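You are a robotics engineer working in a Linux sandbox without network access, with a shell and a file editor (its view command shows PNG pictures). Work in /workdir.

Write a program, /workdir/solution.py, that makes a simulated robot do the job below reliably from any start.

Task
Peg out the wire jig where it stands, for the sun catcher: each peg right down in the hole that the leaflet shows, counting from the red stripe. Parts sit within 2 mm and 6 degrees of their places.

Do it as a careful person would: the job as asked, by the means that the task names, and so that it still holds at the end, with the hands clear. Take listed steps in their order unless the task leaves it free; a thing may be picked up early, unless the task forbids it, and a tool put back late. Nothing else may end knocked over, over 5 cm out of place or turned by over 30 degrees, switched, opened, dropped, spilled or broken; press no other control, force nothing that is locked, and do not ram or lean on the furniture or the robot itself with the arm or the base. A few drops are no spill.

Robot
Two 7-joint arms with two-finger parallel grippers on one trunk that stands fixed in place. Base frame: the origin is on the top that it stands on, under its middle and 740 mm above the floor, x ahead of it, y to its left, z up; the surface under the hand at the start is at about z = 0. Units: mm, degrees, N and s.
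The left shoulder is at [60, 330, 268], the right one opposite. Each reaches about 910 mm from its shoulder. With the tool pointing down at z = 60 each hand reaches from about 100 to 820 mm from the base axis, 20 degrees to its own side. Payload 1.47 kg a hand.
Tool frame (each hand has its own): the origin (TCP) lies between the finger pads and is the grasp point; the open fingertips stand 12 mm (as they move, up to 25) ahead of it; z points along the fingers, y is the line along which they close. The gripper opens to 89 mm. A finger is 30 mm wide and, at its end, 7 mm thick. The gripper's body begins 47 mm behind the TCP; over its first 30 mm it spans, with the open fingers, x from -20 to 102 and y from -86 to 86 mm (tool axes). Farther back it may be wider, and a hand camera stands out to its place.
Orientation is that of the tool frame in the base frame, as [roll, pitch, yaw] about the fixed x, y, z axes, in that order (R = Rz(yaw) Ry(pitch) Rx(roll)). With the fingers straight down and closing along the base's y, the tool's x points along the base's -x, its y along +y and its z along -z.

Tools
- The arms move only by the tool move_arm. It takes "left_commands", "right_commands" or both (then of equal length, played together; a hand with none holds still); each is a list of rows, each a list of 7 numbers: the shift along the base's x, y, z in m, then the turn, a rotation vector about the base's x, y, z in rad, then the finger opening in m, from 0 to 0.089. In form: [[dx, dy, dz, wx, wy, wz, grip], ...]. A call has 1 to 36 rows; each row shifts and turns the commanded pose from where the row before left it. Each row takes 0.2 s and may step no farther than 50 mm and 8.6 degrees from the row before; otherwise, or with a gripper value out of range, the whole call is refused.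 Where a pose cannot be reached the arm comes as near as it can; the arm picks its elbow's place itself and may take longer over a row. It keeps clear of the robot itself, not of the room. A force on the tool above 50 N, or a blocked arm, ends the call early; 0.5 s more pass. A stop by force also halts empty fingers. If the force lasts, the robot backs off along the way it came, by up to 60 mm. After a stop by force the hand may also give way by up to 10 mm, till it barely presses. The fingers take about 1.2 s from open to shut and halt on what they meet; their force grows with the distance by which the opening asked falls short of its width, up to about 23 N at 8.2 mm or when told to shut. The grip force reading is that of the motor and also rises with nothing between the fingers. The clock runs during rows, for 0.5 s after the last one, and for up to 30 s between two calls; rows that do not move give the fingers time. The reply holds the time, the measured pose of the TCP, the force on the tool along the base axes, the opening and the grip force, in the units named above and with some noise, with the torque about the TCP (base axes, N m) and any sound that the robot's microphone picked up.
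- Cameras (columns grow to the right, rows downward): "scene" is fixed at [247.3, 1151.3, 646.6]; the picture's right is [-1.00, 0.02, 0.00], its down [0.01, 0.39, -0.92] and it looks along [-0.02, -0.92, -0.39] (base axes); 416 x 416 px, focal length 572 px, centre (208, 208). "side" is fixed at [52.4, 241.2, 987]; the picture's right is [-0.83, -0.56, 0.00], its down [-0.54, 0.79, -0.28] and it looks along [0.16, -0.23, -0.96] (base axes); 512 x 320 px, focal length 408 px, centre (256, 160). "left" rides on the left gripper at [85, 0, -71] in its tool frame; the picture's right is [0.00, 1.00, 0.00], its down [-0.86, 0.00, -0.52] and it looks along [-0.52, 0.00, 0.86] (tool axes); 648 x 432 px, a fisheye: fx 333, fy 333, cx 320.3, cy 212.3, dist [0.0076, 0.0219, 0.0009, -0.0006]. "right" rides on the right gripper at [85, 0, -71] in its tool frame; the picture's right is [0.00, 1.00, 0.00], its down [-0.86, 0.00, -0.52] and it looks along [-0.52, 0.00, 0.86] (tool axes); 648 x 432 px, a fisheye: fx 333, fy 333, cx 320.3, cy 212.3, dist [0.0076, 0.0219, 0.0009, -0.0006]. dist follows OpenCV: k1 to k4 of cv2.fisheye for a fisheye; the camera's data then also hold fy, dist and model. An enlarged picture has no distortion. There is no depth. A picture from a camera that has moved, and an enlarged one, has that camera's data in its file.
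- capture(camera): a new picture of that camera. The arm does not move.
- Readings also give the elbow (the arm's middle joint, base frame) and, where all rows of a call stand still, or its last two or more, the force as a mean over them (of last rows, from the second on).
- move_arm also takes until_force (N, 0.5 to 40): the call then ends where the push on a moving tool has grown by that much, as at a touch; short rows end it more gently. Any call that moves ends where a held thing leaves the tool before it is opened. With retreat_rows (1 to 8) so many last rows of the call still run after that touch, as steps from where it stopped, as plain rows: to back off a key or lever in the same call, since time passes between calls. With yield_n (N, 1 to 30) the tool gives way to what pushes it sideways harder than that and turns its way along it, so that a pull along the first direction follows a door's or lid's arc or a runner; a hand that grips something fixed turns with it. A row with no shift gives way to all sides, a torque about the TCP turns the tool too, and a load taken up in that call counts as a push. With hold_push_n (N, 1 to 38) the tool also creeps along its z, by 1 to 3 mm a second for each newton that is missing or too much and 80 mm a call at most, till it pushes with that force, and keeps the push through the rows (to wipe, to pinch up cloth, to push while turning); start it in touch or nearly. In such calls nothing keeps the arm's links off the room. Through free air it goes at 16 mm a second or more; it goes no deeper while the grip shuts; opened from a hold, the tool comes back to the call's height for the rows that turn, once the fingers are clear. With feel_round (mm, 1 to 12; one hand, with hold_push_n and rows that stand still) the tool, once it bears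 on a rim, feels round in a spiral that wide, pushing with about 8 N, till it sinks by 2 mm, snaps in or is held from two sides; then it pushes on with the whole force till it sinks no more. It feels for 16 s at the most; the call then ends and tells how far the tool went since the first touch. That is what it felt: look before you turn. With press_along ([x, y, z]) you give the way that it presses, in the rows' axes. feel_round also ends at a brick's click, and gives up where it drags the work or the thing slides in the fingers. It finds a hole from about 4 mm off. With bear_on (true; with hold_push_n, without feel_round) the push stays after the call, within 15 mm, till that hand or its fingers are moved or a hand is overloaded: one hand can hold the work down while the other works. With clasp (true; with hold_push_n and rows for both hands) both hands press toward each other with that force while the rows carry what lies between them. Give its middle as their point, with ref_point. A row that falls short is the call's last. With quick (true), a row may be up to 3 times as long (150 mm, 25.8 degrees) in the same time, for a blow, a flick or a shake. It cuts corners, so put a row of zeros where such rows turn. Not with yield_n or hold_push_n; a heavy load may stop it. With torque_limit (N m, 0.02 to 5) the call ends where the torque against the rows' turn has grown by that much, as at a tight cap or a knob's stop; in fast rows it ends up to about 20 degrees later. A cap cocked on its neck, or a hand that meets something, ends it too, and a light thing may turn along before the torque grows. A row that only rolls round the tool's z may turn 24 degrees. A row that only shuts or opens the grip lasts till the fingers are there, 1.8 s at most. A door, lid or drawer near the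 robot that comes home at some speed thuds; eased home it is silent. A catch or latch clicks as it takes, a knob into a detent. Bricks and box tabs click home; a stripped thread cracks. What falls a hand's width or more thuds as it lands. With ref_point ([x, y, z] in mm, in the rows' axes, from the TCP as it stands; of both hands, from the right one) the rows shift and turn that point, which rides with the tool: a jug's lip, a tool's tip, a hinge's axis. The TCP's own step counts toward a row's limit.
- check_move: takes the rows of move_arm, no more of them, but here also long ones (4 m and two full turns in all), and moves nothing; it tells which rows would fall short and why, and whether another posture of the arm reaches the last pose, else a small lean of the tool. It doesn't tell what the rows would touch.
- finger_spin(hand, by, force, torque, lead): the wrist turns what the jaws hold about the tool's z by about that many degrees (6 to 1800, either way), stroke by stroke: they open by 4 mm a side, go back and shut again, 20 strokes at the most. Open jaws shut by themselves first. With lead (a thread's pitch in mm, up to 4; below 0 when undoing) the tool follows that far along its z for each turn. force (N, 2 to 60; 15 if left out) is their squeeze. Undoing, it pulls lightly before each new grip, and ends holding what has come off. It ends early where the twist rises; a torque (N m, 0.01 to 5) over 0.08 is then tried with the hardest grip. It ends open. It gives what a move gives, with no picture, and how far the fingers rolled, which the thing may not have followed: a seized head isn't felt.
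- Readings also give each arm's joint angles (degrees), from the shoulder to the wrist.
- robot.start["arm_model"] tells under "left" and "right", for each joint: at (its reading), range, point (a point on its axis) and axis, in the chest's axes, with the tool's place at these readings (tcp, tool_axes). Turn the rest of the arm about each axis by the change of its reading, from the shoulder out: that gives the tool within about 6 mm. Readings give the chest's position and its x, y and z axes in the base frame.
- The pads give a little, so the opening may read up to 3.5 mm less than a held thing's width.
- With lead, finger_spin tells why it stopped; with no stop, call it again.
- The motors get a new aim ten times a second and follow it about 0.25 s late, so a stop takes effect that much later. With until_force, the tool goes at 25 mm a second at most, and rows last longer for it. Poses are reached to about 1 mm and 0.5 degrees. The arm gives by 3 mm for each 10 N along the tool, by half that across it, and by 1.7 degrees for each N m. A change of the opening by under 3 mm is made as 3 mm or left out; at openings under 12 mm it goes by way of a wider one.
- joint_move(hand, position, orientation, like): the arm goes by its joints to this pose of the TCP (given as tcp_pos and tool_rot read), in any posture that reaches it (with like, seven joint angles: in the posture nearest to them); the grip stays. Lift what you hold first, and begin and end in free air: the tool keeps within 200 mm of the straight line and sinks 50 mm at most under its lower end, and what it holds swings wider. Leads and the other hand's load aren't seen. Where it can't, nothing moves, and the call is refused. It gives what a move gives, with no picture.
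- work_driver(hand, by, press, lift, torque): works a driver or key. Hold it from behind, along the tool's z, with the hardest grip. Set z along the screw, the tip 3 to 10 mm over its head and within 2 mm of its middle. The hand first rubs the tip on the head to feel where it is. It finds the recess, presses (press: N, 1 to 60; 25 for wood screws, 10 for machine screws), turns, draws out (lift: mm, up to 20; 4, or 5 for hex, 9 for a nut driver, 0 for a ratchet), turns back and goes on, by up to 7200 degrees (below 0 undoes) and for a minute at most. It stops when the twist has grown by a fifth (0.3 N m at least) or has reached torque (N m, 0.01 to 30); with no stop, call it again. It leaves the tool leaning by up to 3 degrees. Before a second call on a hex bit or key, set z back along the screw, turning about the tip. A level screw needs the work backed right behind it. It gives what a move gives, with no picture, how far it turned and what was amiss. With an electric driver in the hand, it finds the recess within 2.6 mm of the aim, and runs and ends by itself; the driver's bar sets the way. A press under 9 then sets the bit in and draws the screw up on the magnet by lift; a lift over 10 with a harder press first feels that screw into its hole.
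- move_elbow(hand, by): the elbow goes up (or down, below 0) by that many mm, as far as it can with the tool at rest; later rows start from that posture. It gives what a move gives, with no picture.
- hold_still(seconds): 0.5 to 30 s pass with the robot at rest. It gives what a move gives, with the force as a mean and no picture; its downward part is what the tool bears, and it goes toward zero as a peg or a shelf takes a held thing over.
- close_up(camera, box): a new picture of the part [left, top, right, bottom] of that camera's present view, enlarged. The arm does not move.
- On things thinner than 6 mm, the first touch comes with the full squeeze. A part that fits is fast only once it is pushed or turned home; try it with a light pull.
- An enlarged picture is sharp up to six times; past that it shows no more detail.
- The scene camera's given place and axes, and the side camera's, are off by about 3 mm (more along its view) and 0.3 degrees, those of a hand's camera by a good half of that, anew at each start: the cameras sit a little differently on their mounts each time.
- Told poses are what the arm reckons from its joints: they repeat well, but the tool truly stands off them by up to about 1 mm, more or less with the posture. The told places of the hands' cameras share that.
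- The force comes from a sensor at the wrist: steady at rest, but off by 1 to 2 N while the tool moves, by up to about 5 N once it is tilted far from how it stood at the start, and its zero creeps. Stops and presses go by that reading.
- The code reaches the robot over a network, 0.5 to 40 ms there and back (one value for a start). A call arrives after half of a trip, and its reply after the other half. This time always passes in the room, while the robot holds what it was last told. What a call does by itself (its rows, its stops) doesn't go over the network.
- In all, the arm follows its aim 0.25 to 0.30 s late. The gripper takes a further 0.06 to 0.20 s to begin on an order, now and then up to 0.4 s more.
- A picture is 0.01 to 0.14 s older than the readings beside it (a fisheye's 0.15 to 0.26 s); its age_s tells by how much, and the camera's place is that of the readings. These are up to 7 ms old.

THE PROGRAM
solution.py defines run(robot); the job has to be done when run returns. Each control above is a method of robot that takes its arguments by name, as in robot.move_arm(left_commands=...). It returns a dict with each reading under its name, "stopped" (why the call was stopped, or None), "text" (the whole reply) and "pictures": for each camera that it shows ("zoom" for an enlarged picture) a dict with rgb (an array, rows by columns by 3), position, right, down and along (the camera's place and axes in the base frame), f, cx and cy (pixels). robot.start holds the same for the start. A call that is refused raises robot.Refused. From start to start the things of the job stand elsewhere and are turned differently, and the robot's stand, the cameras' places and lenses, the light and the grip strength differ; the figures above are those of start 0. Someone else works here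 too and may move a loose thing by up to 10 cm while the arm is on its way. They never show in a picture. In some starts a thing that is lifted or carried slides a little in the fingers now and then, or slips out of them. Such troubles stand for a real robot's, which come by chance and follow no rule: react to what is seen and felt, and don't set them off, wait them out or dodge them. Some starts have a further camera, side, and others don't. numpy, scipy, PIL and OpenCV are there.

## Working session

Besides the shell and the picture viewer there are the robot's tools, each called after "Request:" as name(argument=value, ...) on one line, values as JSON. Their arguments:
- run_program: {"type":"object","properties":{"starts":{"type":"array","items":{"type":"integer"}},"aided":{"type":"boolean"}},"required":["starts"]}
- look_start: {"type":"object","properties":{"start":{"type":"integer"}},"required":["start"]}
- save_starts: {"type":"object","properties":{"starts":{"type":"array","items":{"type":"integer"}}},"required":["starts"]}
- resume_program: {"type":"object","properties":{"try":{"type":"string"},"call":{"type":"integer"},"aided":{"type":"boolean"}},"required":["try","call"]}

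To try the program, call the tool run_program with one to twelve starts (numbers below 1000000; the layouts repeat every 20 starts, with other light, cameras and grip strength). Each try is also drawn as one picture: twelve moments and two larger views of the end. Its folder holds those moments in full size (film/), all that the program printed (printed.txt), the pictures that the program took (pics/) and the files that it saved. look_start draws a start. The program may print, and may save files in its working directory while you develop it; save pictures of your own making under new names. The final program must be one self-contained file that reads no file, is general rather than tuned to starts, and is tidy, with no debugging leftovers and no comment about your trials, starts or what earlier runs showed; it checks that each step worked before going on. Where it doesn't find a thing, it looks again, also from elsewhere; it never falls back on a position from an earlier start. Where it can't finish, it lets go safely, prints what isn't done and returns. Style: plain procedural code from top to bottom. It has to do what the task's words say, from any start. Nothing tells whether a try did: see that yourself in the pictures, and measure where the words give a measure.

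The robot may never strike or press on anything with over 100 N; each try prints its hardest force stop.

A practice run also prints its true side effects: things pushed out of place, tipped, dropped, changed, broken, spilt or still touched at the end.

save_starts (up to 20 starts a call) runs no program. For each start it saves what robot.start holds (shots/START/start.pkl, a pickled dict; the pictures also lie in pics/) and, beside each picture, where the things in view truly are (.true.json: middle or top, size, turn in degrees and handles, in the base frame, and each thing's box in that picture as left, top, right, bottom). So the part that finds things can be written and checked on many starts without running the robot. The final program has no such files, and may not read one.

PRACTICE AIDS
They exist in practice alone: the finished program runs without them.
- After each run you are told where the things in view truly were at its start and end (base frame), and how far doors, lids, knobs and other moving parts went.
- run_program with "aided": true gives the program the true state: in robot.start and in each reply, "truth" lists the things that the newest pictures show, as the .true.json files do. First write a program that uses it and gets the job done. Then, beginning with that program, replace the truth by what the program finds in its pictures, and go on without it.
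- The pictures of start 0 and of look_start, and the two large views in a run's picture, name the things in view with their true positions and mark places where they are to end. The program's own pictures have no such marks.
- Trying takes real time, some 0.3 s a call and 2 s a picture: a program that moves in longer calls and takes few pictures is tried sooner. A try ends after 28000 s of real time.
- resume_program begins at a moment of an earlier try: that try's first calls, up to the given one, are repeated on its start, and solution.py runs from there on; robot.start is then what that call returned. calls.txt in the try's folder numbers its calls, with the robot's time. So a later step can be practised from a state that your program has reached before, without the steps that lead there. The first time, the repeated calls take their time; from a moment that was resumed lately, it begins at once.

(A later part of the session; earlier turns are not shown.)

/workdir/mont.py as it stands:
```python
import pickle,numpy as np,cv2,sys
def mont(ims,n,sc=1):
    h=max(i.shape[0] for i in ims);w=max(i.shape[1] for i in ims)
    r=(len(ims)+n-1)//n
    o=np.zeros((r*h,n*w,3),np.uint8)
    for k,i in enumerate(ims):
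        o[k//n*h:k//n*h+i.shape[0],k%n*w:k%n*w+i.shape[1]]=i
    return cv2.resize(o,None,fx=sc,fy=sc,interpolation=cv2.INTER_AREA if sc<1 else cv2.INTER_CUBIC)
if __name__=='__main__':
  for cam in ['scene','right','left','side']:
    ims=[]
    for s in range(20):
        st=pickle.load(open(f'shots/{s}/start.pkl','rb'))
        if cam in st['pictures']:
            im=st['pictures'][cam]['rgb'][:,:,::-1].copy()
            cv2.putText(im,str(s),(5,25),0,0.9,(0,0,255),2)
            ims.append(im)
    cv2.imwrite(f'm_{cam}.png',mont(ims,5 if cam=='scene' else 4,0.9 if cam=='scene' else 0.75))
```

View /workdir/m_right.png

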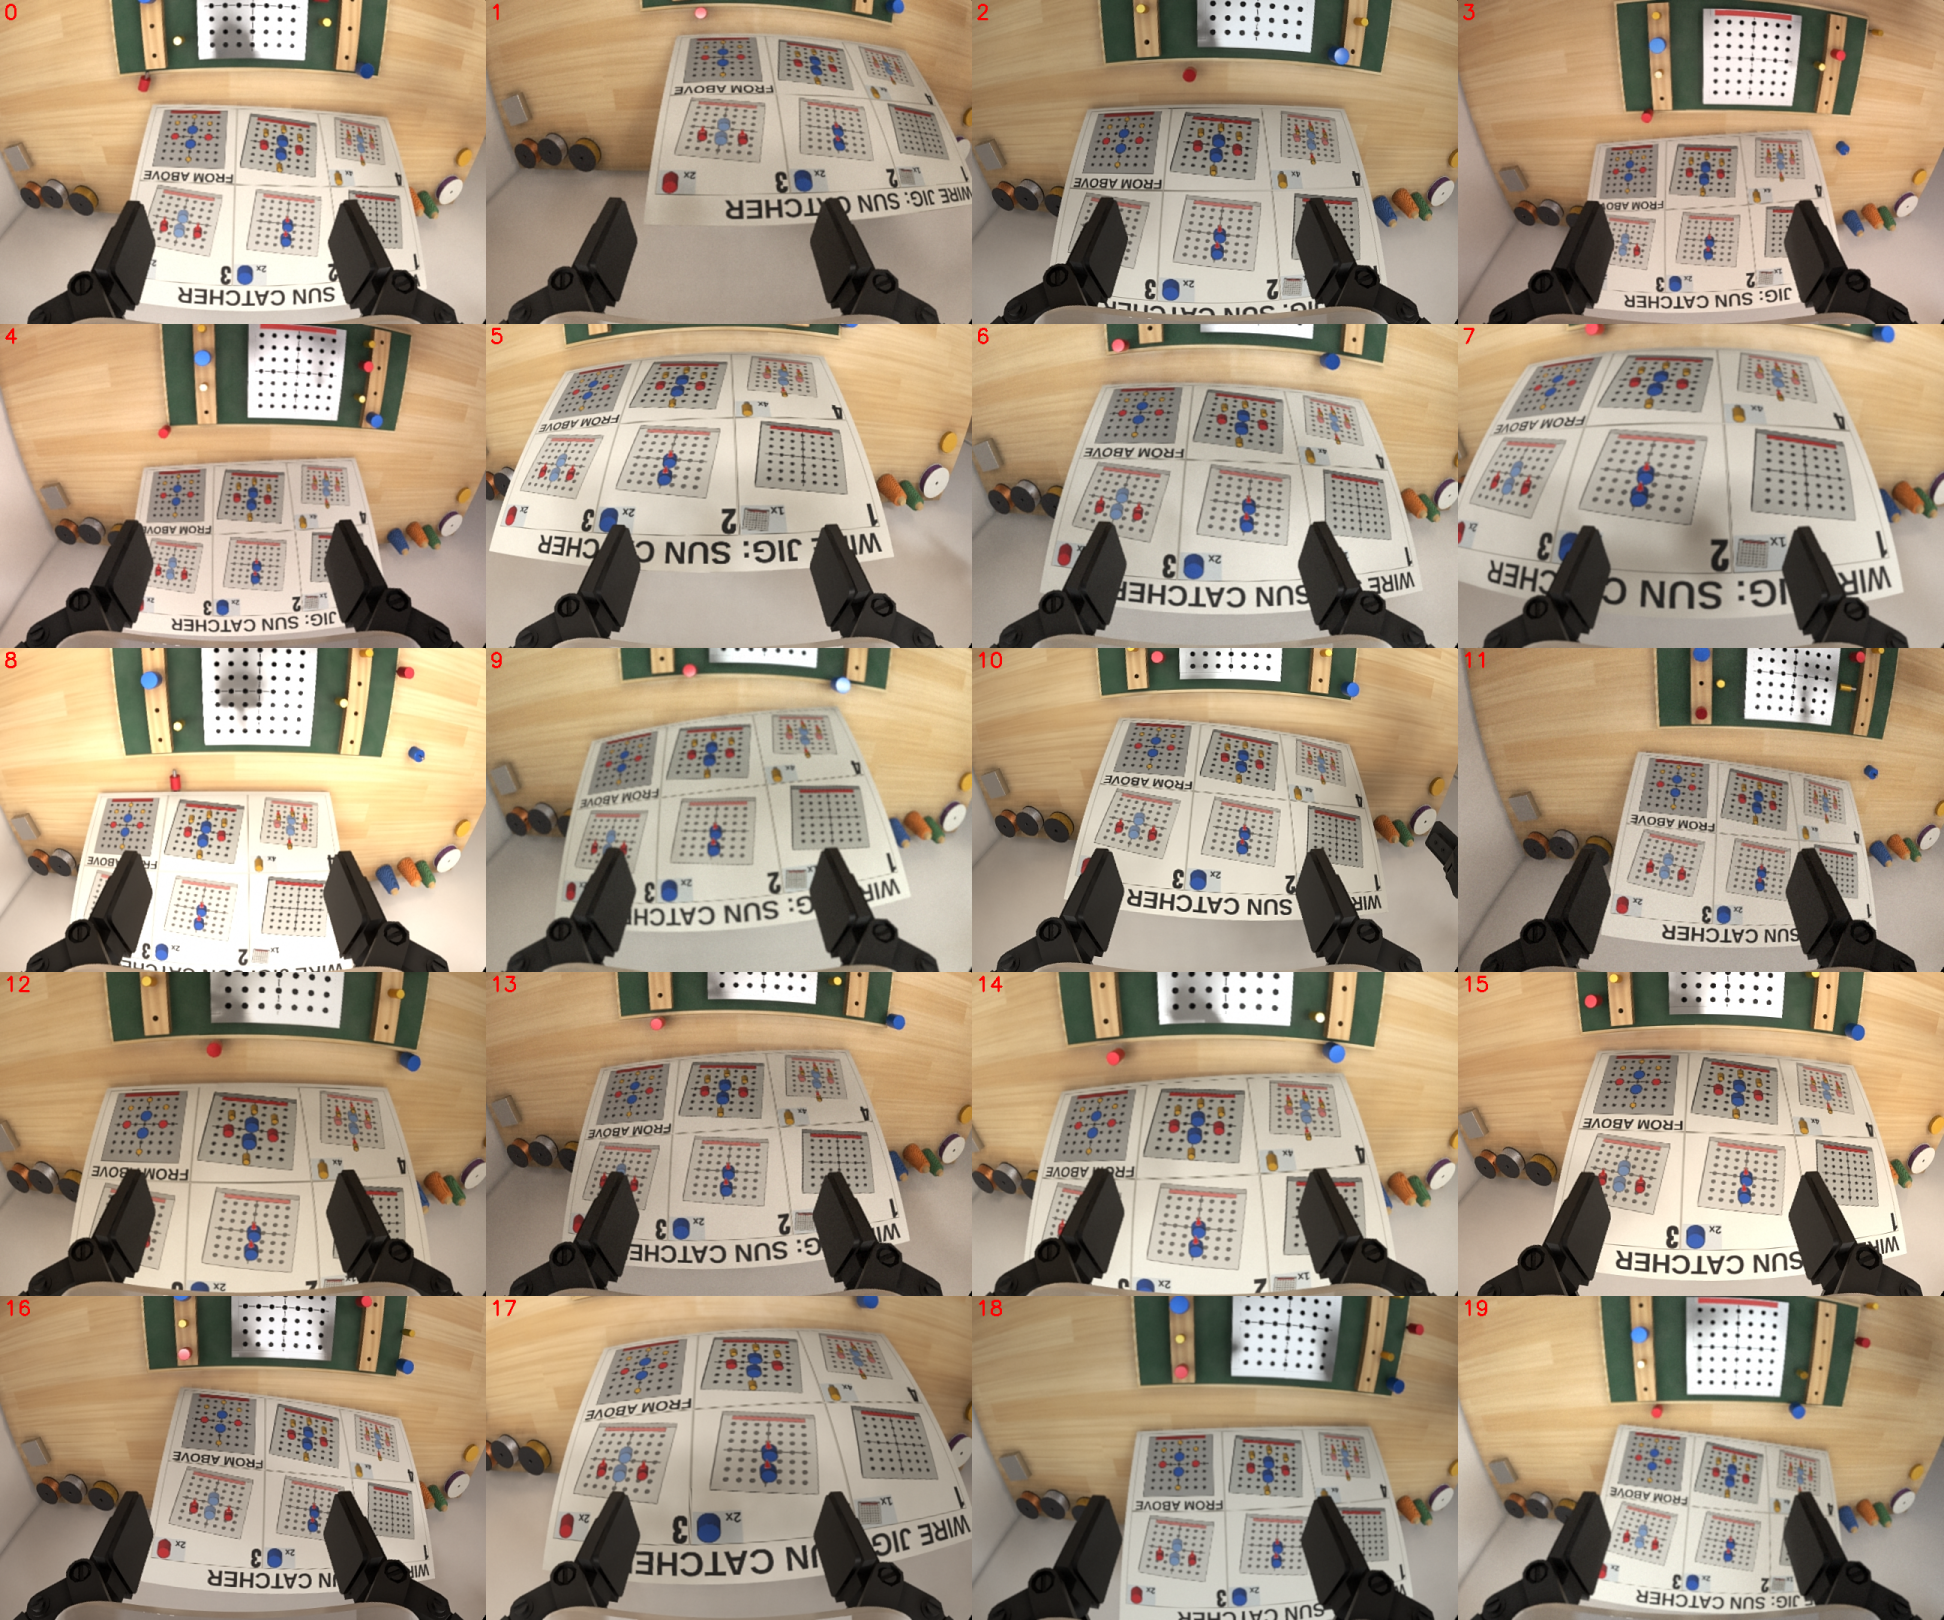

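View /workdir/m_side.png

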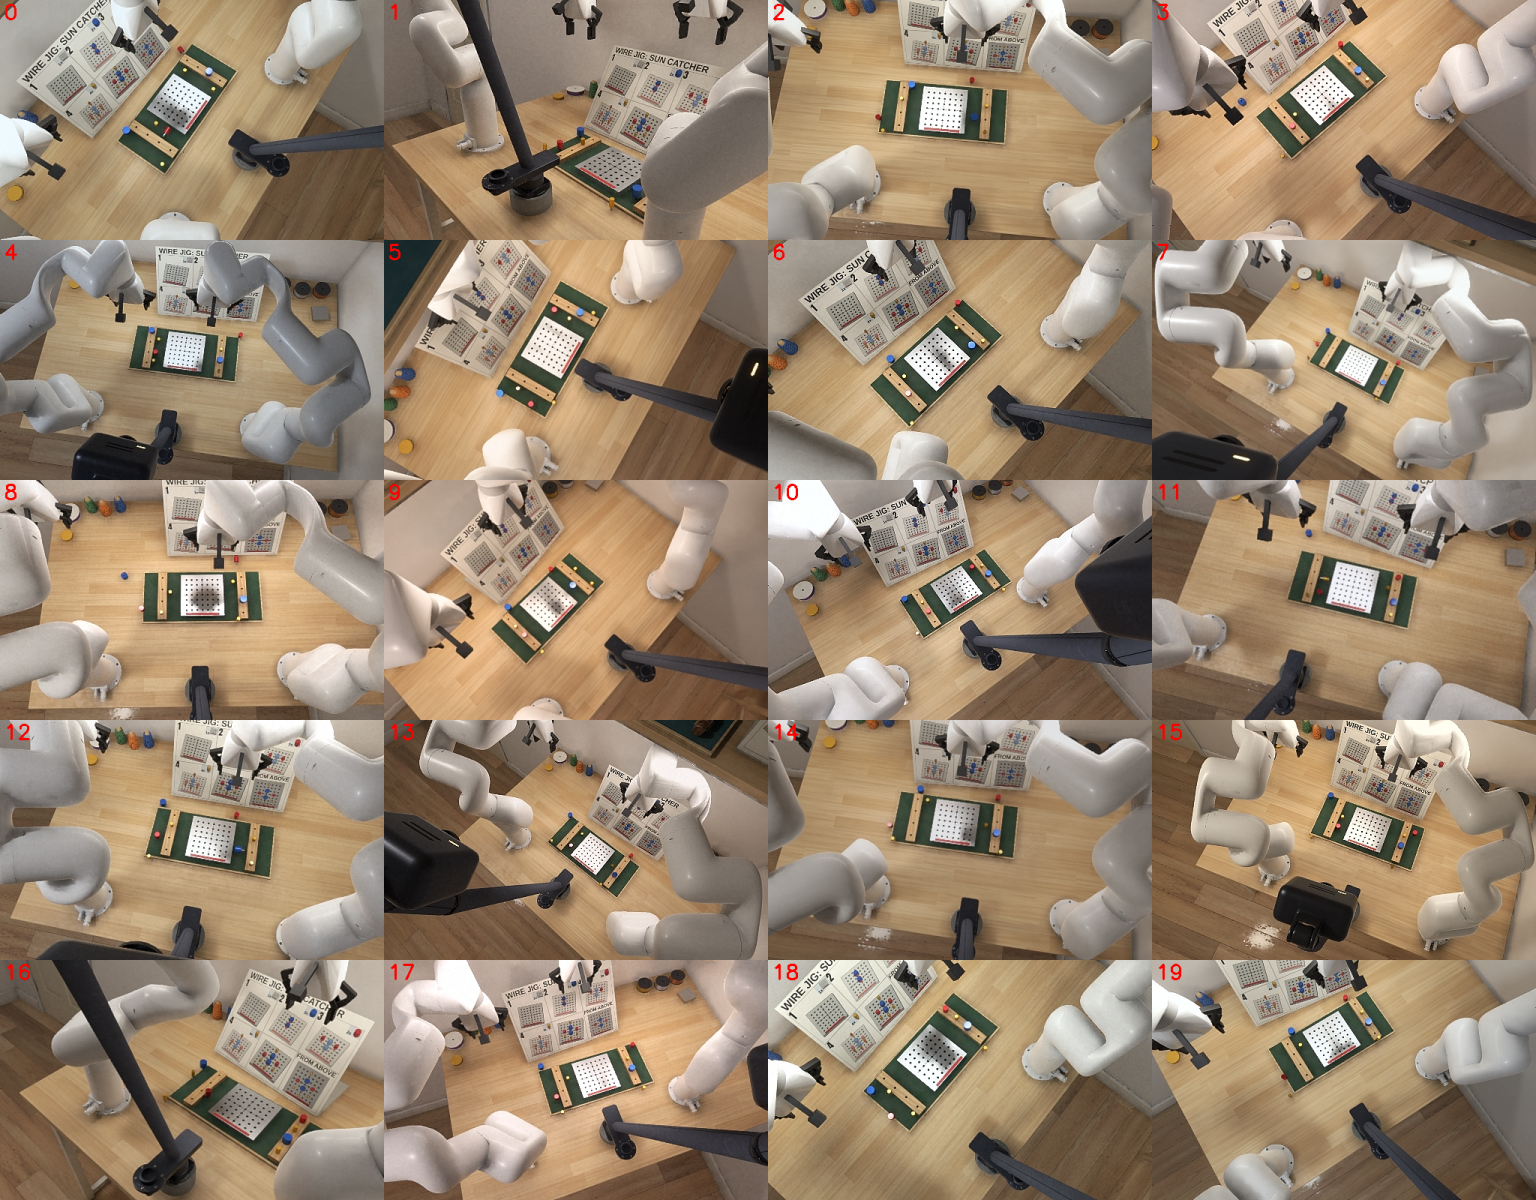

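View /workdir/m_scene.png

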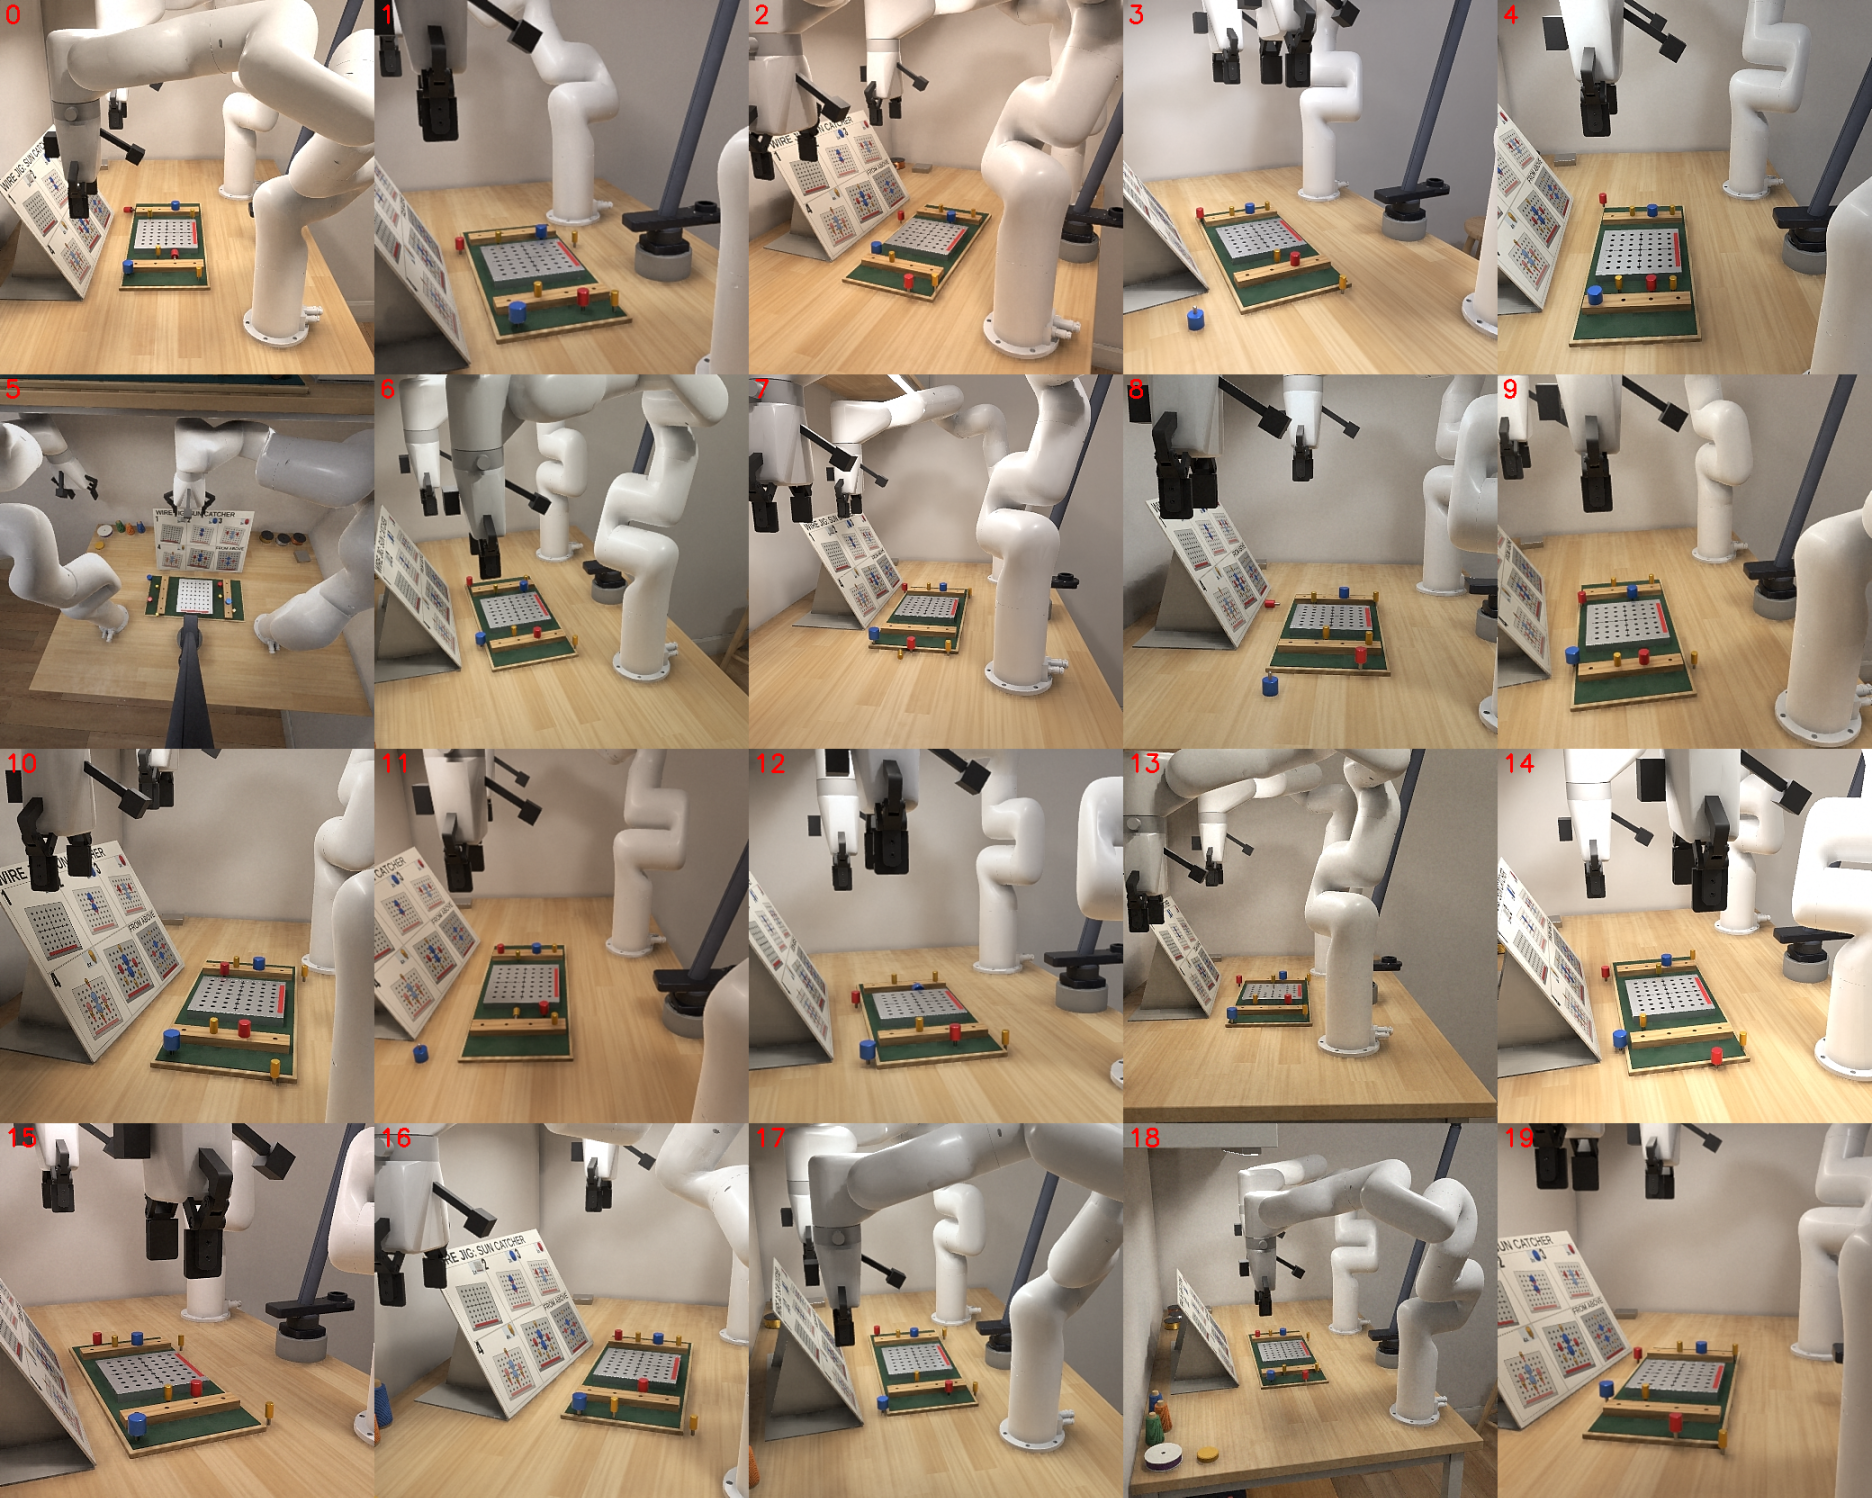

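```bash
cd /workdir; cat > solution.py <<'E'
import numpy as np, pickle
from scipy.spatial.transform import Rotation as Rot
def run(robot):
    s=robot.start
    print(s.get('truth'))
    r=robot.close_up(camera='right',box=[170,130,330,250]); print(r['text']); print({k:(v if k!='rgb' else v.shape) for k,v in r['pictures']['zoom'].items()})
    r=robot.close_up(camera='right',box=[170,130,590,410])
    r=robot.move_arm(right_commands=[[-0.03,0,-0.02,0,0,0,0.089]]*5)
    print(r['text']); print(list(r.keys()), list(r['pictures']))
    r=robot.close_up(camera='right',box=[220,60,460,260])
    r=robot.move_arm(right_commands=[[0.0,0.02,-0.02,0,0,0,0.03]]*5)
    print(r['text']); print(r.get('truth'))
    r=robot.close_up(camera='right',box=[220,120,420,320])
    r=robot.capture(camera='right')
    print(r['text'])
    r=robot.capture(camera='scene')
    r=robot.close_up(camera='scene',box=[120,210,250,330])
    r=robot.hold_still(seconds=1); print(r['text'])
    r=robot.check_move(right_commands=[[0,0,0,0,1.5,0,0.03]]); print(r['text']); print(r.keys())
    r=robot.check_move(right_commands=[[0,0,0,0,-1.5,0,0.03]]); print(r['text'])
    r=robot.check_move(right_commands=[[0,0,0,0,0,3.0,0.03],[0,0,0,0,0,3.0,0.03]]); print(r['text'])
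E
```

```text
(no output)
```

Request:
run_program(starts=[0], aided=true)

```text
start 0: the program ran to its end; ended at 5 s after 13 calls; force stops 0; side effects: none; picture: runs/002_start0/film.png
truly, at the start (base frame, mm): large blue peg middle [363.0, 158.0, 28.0], turned 61.0 degrees; large blue peg middle [258.0, -160.0, 30.0], turned -90.0 degrees; medium red peg middle [259.0, 88.0, 20.0], turned -179.0 degrees; medium red peg middle [388.0, -185.0, 12.0], turned -65.0 degrees; small gold peg middle [205.0, 181.0, 28.0], turned 132.0 degrees; small gold peg middle [298.0, 86.0, 28.0], turned -71.0 degrees; small gold peg middle [211.0, -115.0, 28.0], turned -167.0 degrees; small gold peg middle [327.0, -118.0, 28.0], turned 35.0 degrees; jig leaflet middle [537.0, 26.0, 133.0], turned -92.0 degrees; wire jig middle [280.0, -15.0, 19.0], turned -90.0 degrees; green project board middle [280.0, -15.0, 13.0], turned -90.0 degrees; orange thread cone middle [640.0, 363.0, 38.0], turned 90.0 degrees; beeswax cake middle [535.0, 510.0, 7.0], turned 90.0 degrees; blue thread cone middle [657.0, 305.0, 38.0], turned 90.0 degrees; green thread cone middle [655.0, 420.0, 38.0], turned 90.0 degrees; ribbon reel middle [630.0, 505.0, 11.0], turned 90.0 degrees
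truly, at the end (base frame, mm): large blue peg middle [363.0, 158.0, 28.0], turned 61.0 degrees; large blue peg middle [258.0, -160.0, 30.0], turned -90.0 degrees; medium red peg middle [259.0, 88.0, 20.0], turned -179.0 degrees; medium red peg middle [388.0, -185.0, 12.0], turned -65.0 degrees; small gold peg middle [205.0, 181.0, 28.0], turned 132.0 degrees; small gold peg middle [298.0, 86.0, 28.0], turned -71.0 degrees; small gold peg middle [211.0, -115.0, 28.0], turned -167.0 degrees; small gold peg middle [327.0, -118.0, 28.0], turned 35.0 degrees; wire jig middle [280.0, -15.0, 19.0], turned -90.0 degrees; green project board middle [280.0, -15.0, 13.0], turned -90.0 degrees; jig leaflet middle [537.0, 26.0, 133.0], turned -92.0 degrees; orange thread cone middle [640.0, 363.0, 38.0], turned 90.0 degrees; beeswax cake middle [535.0, 510.0, 7.0], turned 90.0 degrees; blue thread cone middle [657.0, 305.0, 38.0], turned 90.0 degrees; green thread cone middle [655.0, 420.0, 38.0], turned 90.0 degrees; ribbon reel middle [630.0, 505.0, 11.0], turned 90.0 degrees
0, 'tilt': 0, 'foot_top_z': [11.0, 45.0]}, {'name': 'small gold peg', 'centre': [327.0, -118.0, 28.0], 'size': [12.0, 12.0, 34.0], 'yaw': 35.0, 'tilt': 0, 'foot_top_z': [11.0, 45.0]}, {'name': 'wire jig', 'centre': [280.0, -15.0, 19.0], 'size': [154.0, 154.0, 16.0], 'yaw': -90.0, 'tilt': 0, 'foot_top_z': [11.0, 27.0]}, {'name': 'green project board', 'centre': [280.0, -15.0, 13.0], 'size': [440.0, 200.0, 25.0], 'yaw': -90.0, 'tilt': 0, 'foot_top_z': [0.0, 25.0]}, {'name': 'jig leaflet', 'centre': [537.0, 26.0, 133.0], 'size': [420.0, 193.0, 265.0], 'yaw': -92.0, 'tilt': 0, 'foot_top_z': [0.0, 265.0]}, {'name': 'orange thread cone', 'centre': [640.0, 363.0, 38.0], 'size': [44.0, 44.0, 76.0], 'yaw': 90.0, 'tilt':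 0, 'foot_top_z': [0.0, 76.0]}, {'name': 'beeswax cake', 'centre': [535.0, 510.0, 7.0], 'size': [48.0, 48.0, 14.0], 'yaw': 90.0, 'tilt': 0, 'foot_top_z': [0.0, 14.0]}, {'name': 'blue thread cone', 'centre': [657.0, 305.0, 38.0], 'size': [44.0, 44.0, 76.0], 'yaw': 90.0, 'tilt': 0, 'foot_top_z': [0.0, 76.0]}, {'name': 'green thread cone', 'centre': [655.0, 420.0, 38.0], 'size': [44.0, 44.0, 76.0], 'yaw': 90.0, 'tilt': 0, 'foot_top_z': [0.0, 76.0]}, {'name': 'ribbon reel', 'centre': [630.0, 505.0, 11.0], 'size': [80.0, 80.0, 22.0], 'yaw': 90.0, 'tilt': 0, 'foot_top_z': [0.0, 22.0]}]
taken
t: 5.1
left_tcp_pos: [412.9, 333.5, 279.2]
left_tool_rot: [-180.0, 0.1, -180.0]
left_force: [0.0, 0.0, 0.0]
left_mean force: [-0.03, -0.02, 0.0]
left_moment: [0.0, 0.0, -0.01]
left_gripper_width: 88.9
left_gripper_force: 0.0
left_joint angles: [58.4, -38.4, -45.8, 130.7, -27.0, 79.4, -155.1]
left_elbow: [12.0, 479.8, 520.0]
right_tcp_pos: [240.2, 67.5, 123.3]
right_tool_rot: [-179.8, -0.1, 179.9]
right_force: [0.0, 0.1, -0.3]
right_mean force: [-0.02, 0.02, -0.37]
right_moment: [-0.02, 0.0, 0.0]
right_gripper_width: 30.0
right_gripper_force: 0.0
right_joint angles: [44.9, 2.6, 20.8, 132.7, -1.2, 45.1, -113.4]
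right_elbow: [91.1, -273.0, 559.2]
chest position: [0.1, -0.1, 268.0]
chest axes: [[1.0, 0.0, 0.0], [0.0, 1.0, 0.0], [0.0, 0.0, 1.0]]
every row is in reach
dict_keys(['stopped', 'text', 'every row is in reach', 'truth', 'pictures'])
right hand would fall short: row 1 (row 1: the arm would meet the robot's body; short by 0.0 mm and 14.0 degrees; another posture of the arm reaches the last pose)
right hand would fall short: row 1, 2 (row 1: joint 7 at its end (1 is at the shoulder); short by 0.0 mm and 59.0 degrees; another posture of the arm reaches the last pose)
```

```bash
cd /workdir; ls -R runs/002_start0; cat runs/002_start0/calls.txt; cut -c1-400 runs/002_start0/printed.txt | head -70
```

```text
runs/002_start0:
calls.txt
film
film.png
pics
printed.txt
solution.py

runs/002_start0/film:
00_0s.png
01_0s.png
02_0s.png
03_4s.png
04_4s.png
05_4s.png
06_4s.png
07_4s.png
08_4s.png
09_5s.png
10_5s.png
11_5s.png

runs/002_start0/pics:
000_left.json
000_left.png
000_right.json
000_right.png
000_scene.json
000_scene.png
000_side.json
000_side.png
001_zoom.json
001_zoom.png
002_zoom.json
002_zoom.png
004_zoom.json
004_zoom.png
006_zoom.json
006_zoom.png
007_right.json
007_right.png
008_scene.json
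008_scene.png
009_zoom.json
009_zoom.png
1 0.0 s close_up
2 0.1 s close_up
3 1.8 s move_arm
4 1.8 s close_up
5 3.5 s move_arm
6 3.5 s close_up
7 3.5 s capture
8 3.6 s capture
9 3.6 s close_up
10 5.1 s hold_still
11 5.1 s check_move
12 5.1 s check_move
13 5.1 s check_move
[{'name': 'large blue peg', 'centre': [363.0, 158.0, 28.0], 'size': [24.0, 24.0, 34.0], 'yaw': 61.0, 'tilt': 1, 'foot_top_z': [11.0, 45.0]}, {'name': 'large blue peg', 'centre': [258.0, -160.0, 30.0], 'size': [24.0, 24.0, 34.0], 'yaw': -90.0, 'tilt': 0, 'foot_top_z': [13.0, 47.0]}, {'name': 'medium red peg', 'centre': [259.0, 88.0, 20.0], 'size': [18.0, 18.0, 34.0], 'yaw': -179.0, 'tilt': 90, 'foo
3.72 times; it has an f, cx and cy of its own
{'position': array([304.2, -31.7, 394. ]), 'right': array([-1.e-03,  1.e+00, -7.e-04]), 'down': array([0.8556, 0.0013, 0.5177]), 'along': array([ 5.177e-01, -1.000e-04, -8.556e-01]), 'f': 1237.5, 'cx': 610.8, 'cy': 415.6, 'age_s': 0.184, 'rgb': (648, 648, 3)}
t: 1.8
left_tcp_pos: [412.9, 333.5, 279.2]
left_tool_rot: [-180.0, 0.1, -180.0]
left_force: [-0.1, -0.1, 0.0]
left_moment: [0.01, -0.01, 0.0]
left_gripper_width: 88.9
left_gripper_force: 0.1
left_joint angles: [58.4, -38.4, -45.8, 130.7, -27.0, 79.4, -155.1]
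left_elbow: [12.0, 479.8, 520.0]
right_tcp_pos: [239.6, -33.2, 223.2]
right_tool_rot: [-180.0, 0.1, -179.9]
right_force: [-0.2, -0.1, -0.2]
right_moment: [0.03, -0.02, 0.0]
right_gripper_width: 88.9
right_gripper_force: 0.1
right_joint angles: [43.7, -24.4, 13.6, 140.7, 6.2, 63.1, -126.7]
right_elbow: [-1.9, -371.9, 555.9]
right joints allow a turn about the tool's z of: [340.0, -50.0]
chest position: [0.1, -0.1, 268.0]
chest axes: [[1.0, 0.0, 0.0], [0.0, 1.0, 0.0], [0.0, 0.0, 1.0]]
['stopped', 'text', 't', 'left_tcp_pos', 'left_tool_rot', 'left_force', 'left_moment', 'left_gripper_width', 'left_gripper_force', 'left_joint angles', 'left_elbow', 'right_tcp_pos', 'right_tool_rot', 'right_force', 'right_moment', 'right_gripper_width', 'right_gripper_force', 'right_joint angles', 'right_elbow', "right joints allow a turn about the tool's z of", 'chest position', 'chest axes', 't
t: 3.5
left_tcp_pos: [412.9, 333.6, 279.2]
left_tool_rot: [-180.0, 0.1, -179.9]
left_force: [0.0, 0.0, 0.0]
left_moment: [0.01, 0.0, -0.01]
left_gripper_width: 88.9
left_gripper_force: 0.1
left_joint angles: [58.4, -38.4, -45.8, 130.7, -27.0, 79.4, -155.1]
left_elbow: [12.0, 479.8, 520.0]
right_tcp_pos: [239.9, 67.9, 123.1]
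right_tool_rot: [-179.8, -0.1, 180.0]
right_force: [0.0, 0.0, -0.5]
right_moment: [0.0, 0.01, 0.0]
right_gripper_width: 30.0
right_gripper_force: 0.1
right_joint angles: [44.9, 2.7, 20.8, 132.6, -1.3, 45.1, -113.3]
right_elbow: [90.8, -272.9, 557.9]
right joints allow a turn about the tool's z of: [290.0, -60.0]
chest position: [0.1, -0.1, 268.0]
chest axes: [[1.0, 0.0, 0.0], [0.0, 1.0, 0.0], [0.0, 0.0, 1.0]]
[{'name': 'large blue peg', 'centre': [363.0, 158.0, 28.0], 'size': [24.0, 24.0, 34.0], 'yaw': 61.0, 'tilt': 1, 'foot_top_z': [11.0, 45.0]}, {'name': 'large blue peg', 'centre': [258.0, -160.0, 30.0], 'size': [24.0, 24.0, 34.0], 'yaw': -90.0, 'tilt': 0, 'foot_top_z': [13.0, 47.0]}, {'name': 'medium red peg', 'centre': [259.0, 88.0, 20.0], 'size': [18.0, 18.0, 34.0], 'yaw': -179.0, 'tilt': 90, 'foo
taken
t: 5.1
left_tcp_pos: [412.9, 333.5, 279.2]
left_tool_rot: [-180.0, 0.1, -180.0]
left_force: [0.0, 0.0, 0.0]
left_mean force: [-0.03, -0.02, 0.0]
left_moment: [0.0, 0.0, -0.01]
left_gripper_width: 88.9
left_gripper_force: 0.0
left_joint angles: [58.4, -38.4, -45.8, 130.7, -27.0, 79.4, -155.1]
left_elbow: [12.0, 479.8, 520.0]
right_tcp_pos: [240.2, 67.5, 123.3]
right_tool_rot: [-179.8, -0.1, 179.9]
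right_force: [0.0, 0.1, -0.3]
right_mean force: [-0.02, 0.02, -0.37]
right_moment: [-0.02, 0.0, 0.0]
right_gripper_width: 30.0
right_gripper_force: 0.0
right_joint angles: [44.9, 2.6, 20.8, 132.7, -1.2, 45.1, -113.4]
right_elbow: [91.1, -273.0, 559.2]
chest position: [0.1, -0.1, 268.0]
chest axes: [[1.0, 0.0, 0.0], [0.0, 1.0, 0.0], [0.0, 0.0, 1.0]]
every row is in reach
dict_keys(['stopped', 'text', 'every row is in reach', 'truth', 'pictures'])
right hand would fall short: row 1 (row 1: the arm would meet the robot's body; short by 0.0 mm and 14.0 degrees; another posture of the arm reaches the last pose)
```

View /workdir/runs/002_start0/film.png

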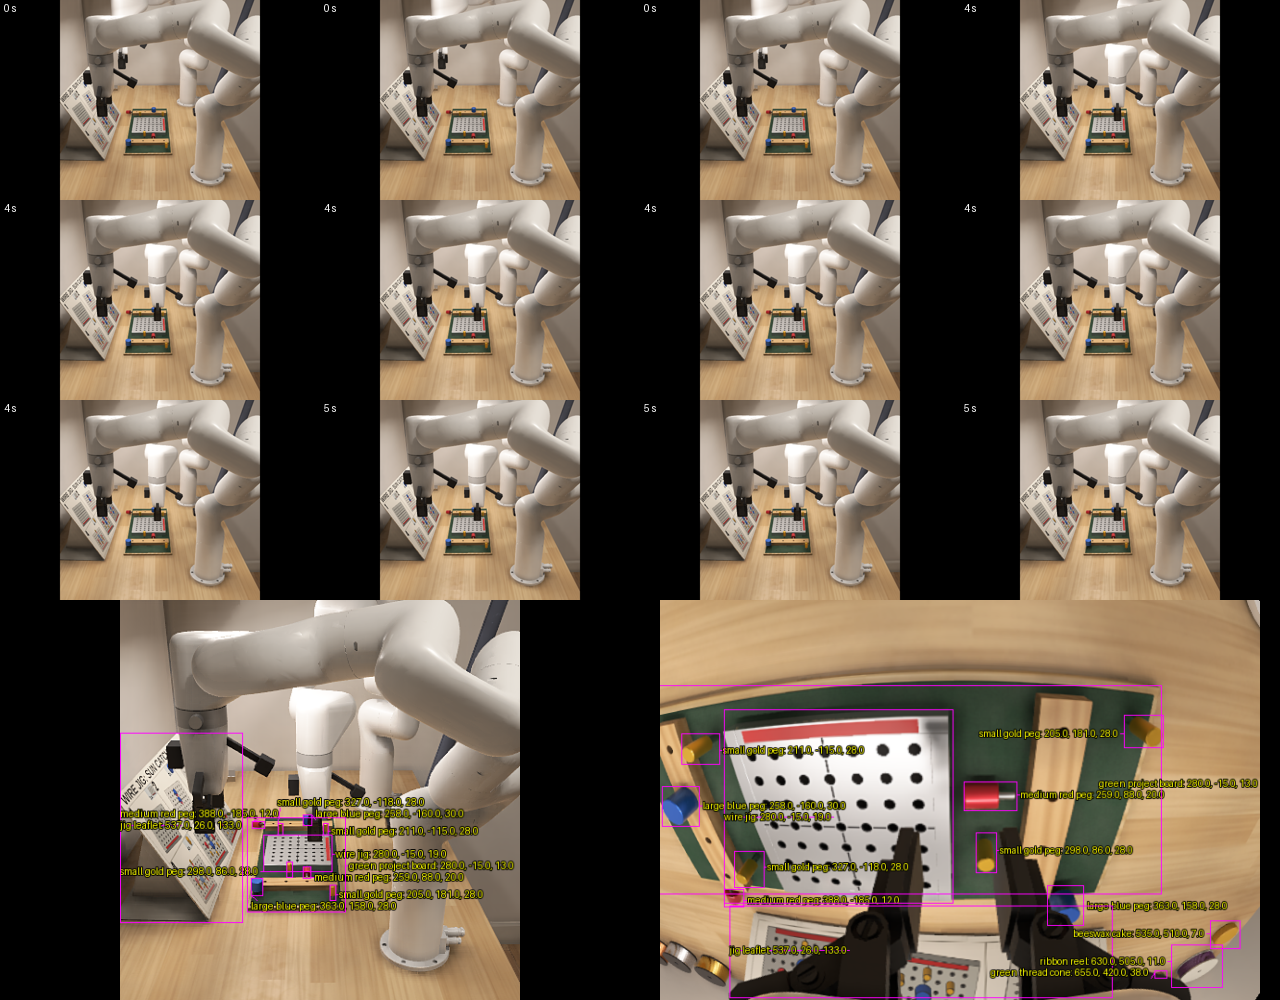

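```bash
cd /workdir; python3 -c "
import cv2
from mont import mont
p='runs/002_start0/pics/'
ims=[cv2.imread(p+n) for n in ['001_zoom.png','002_zoom.png','004_zoom.png','006_zoom.png','007_right.png','009_zoom.png']]
ims[0]=ims[0][::-1,::-1];ims[1]=ims[1][::-1,::-1]
cv2.imwrite('v.png',mont(ims,3))
"; cat runs/002_start0/pics/00[12467]*.json
```

```text
{"position": [304.2, -31.7, 394.0], "right": [-0.001, 1.0, -0.0007], "down": [0.8556, 0.0013, 0.5177], "along": [0.5177, -0.0001, -0.8556], "f": 1237.5, "cx": 610.8, "cy": 415.6, "age_s": 0.184}{"position": [304.2, -31.7, 394.0], "right": [-0.001, 1.0, -0.0008], "down": [0.8556, 0.0012, 0.5176], "along": [0.5176, -0.0001, -0.8556], "f": 371.2, "cx": 204.0, "cy": 220.8, "age_s": 0.204}{"position": [153.4, -31.9, 293.9], "right": [-0.0017, 1.0, -0.0002], "down": [0.8549, 0.0016, 0.5188], "along": [0.5188, 0.0006, -0.8549], "f": 796.9, "cx": 265.8, "cy": 471.3, "age_s": 0.199}{"position": [154.0, 69.4, 194.2], "right": [-0.0002, 1.0, -0.0049], "down": [0.8567, 0.0027, 0.5157], "along": [0.5157, -0.0042, -0.8567], "f": 1010.7, "cx": 325.0, "cy": 297.4, "age_s": 0.193}{"position": [154.0, 69.4, 194.2], "right": [-0.0001, 1.0, -0.0048], "down": [0.8567, 0.0025, 0.5158], "along": [0.5158, -0.0041, -0.8567], "f": 333.0, "cx": 320.3, "cy": 212.3, "fy": 333.0, "dist": [0.0076, 0.0219, 0.0009, -0.0006], "model": "fisheye", "age_s": 0.18}
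```

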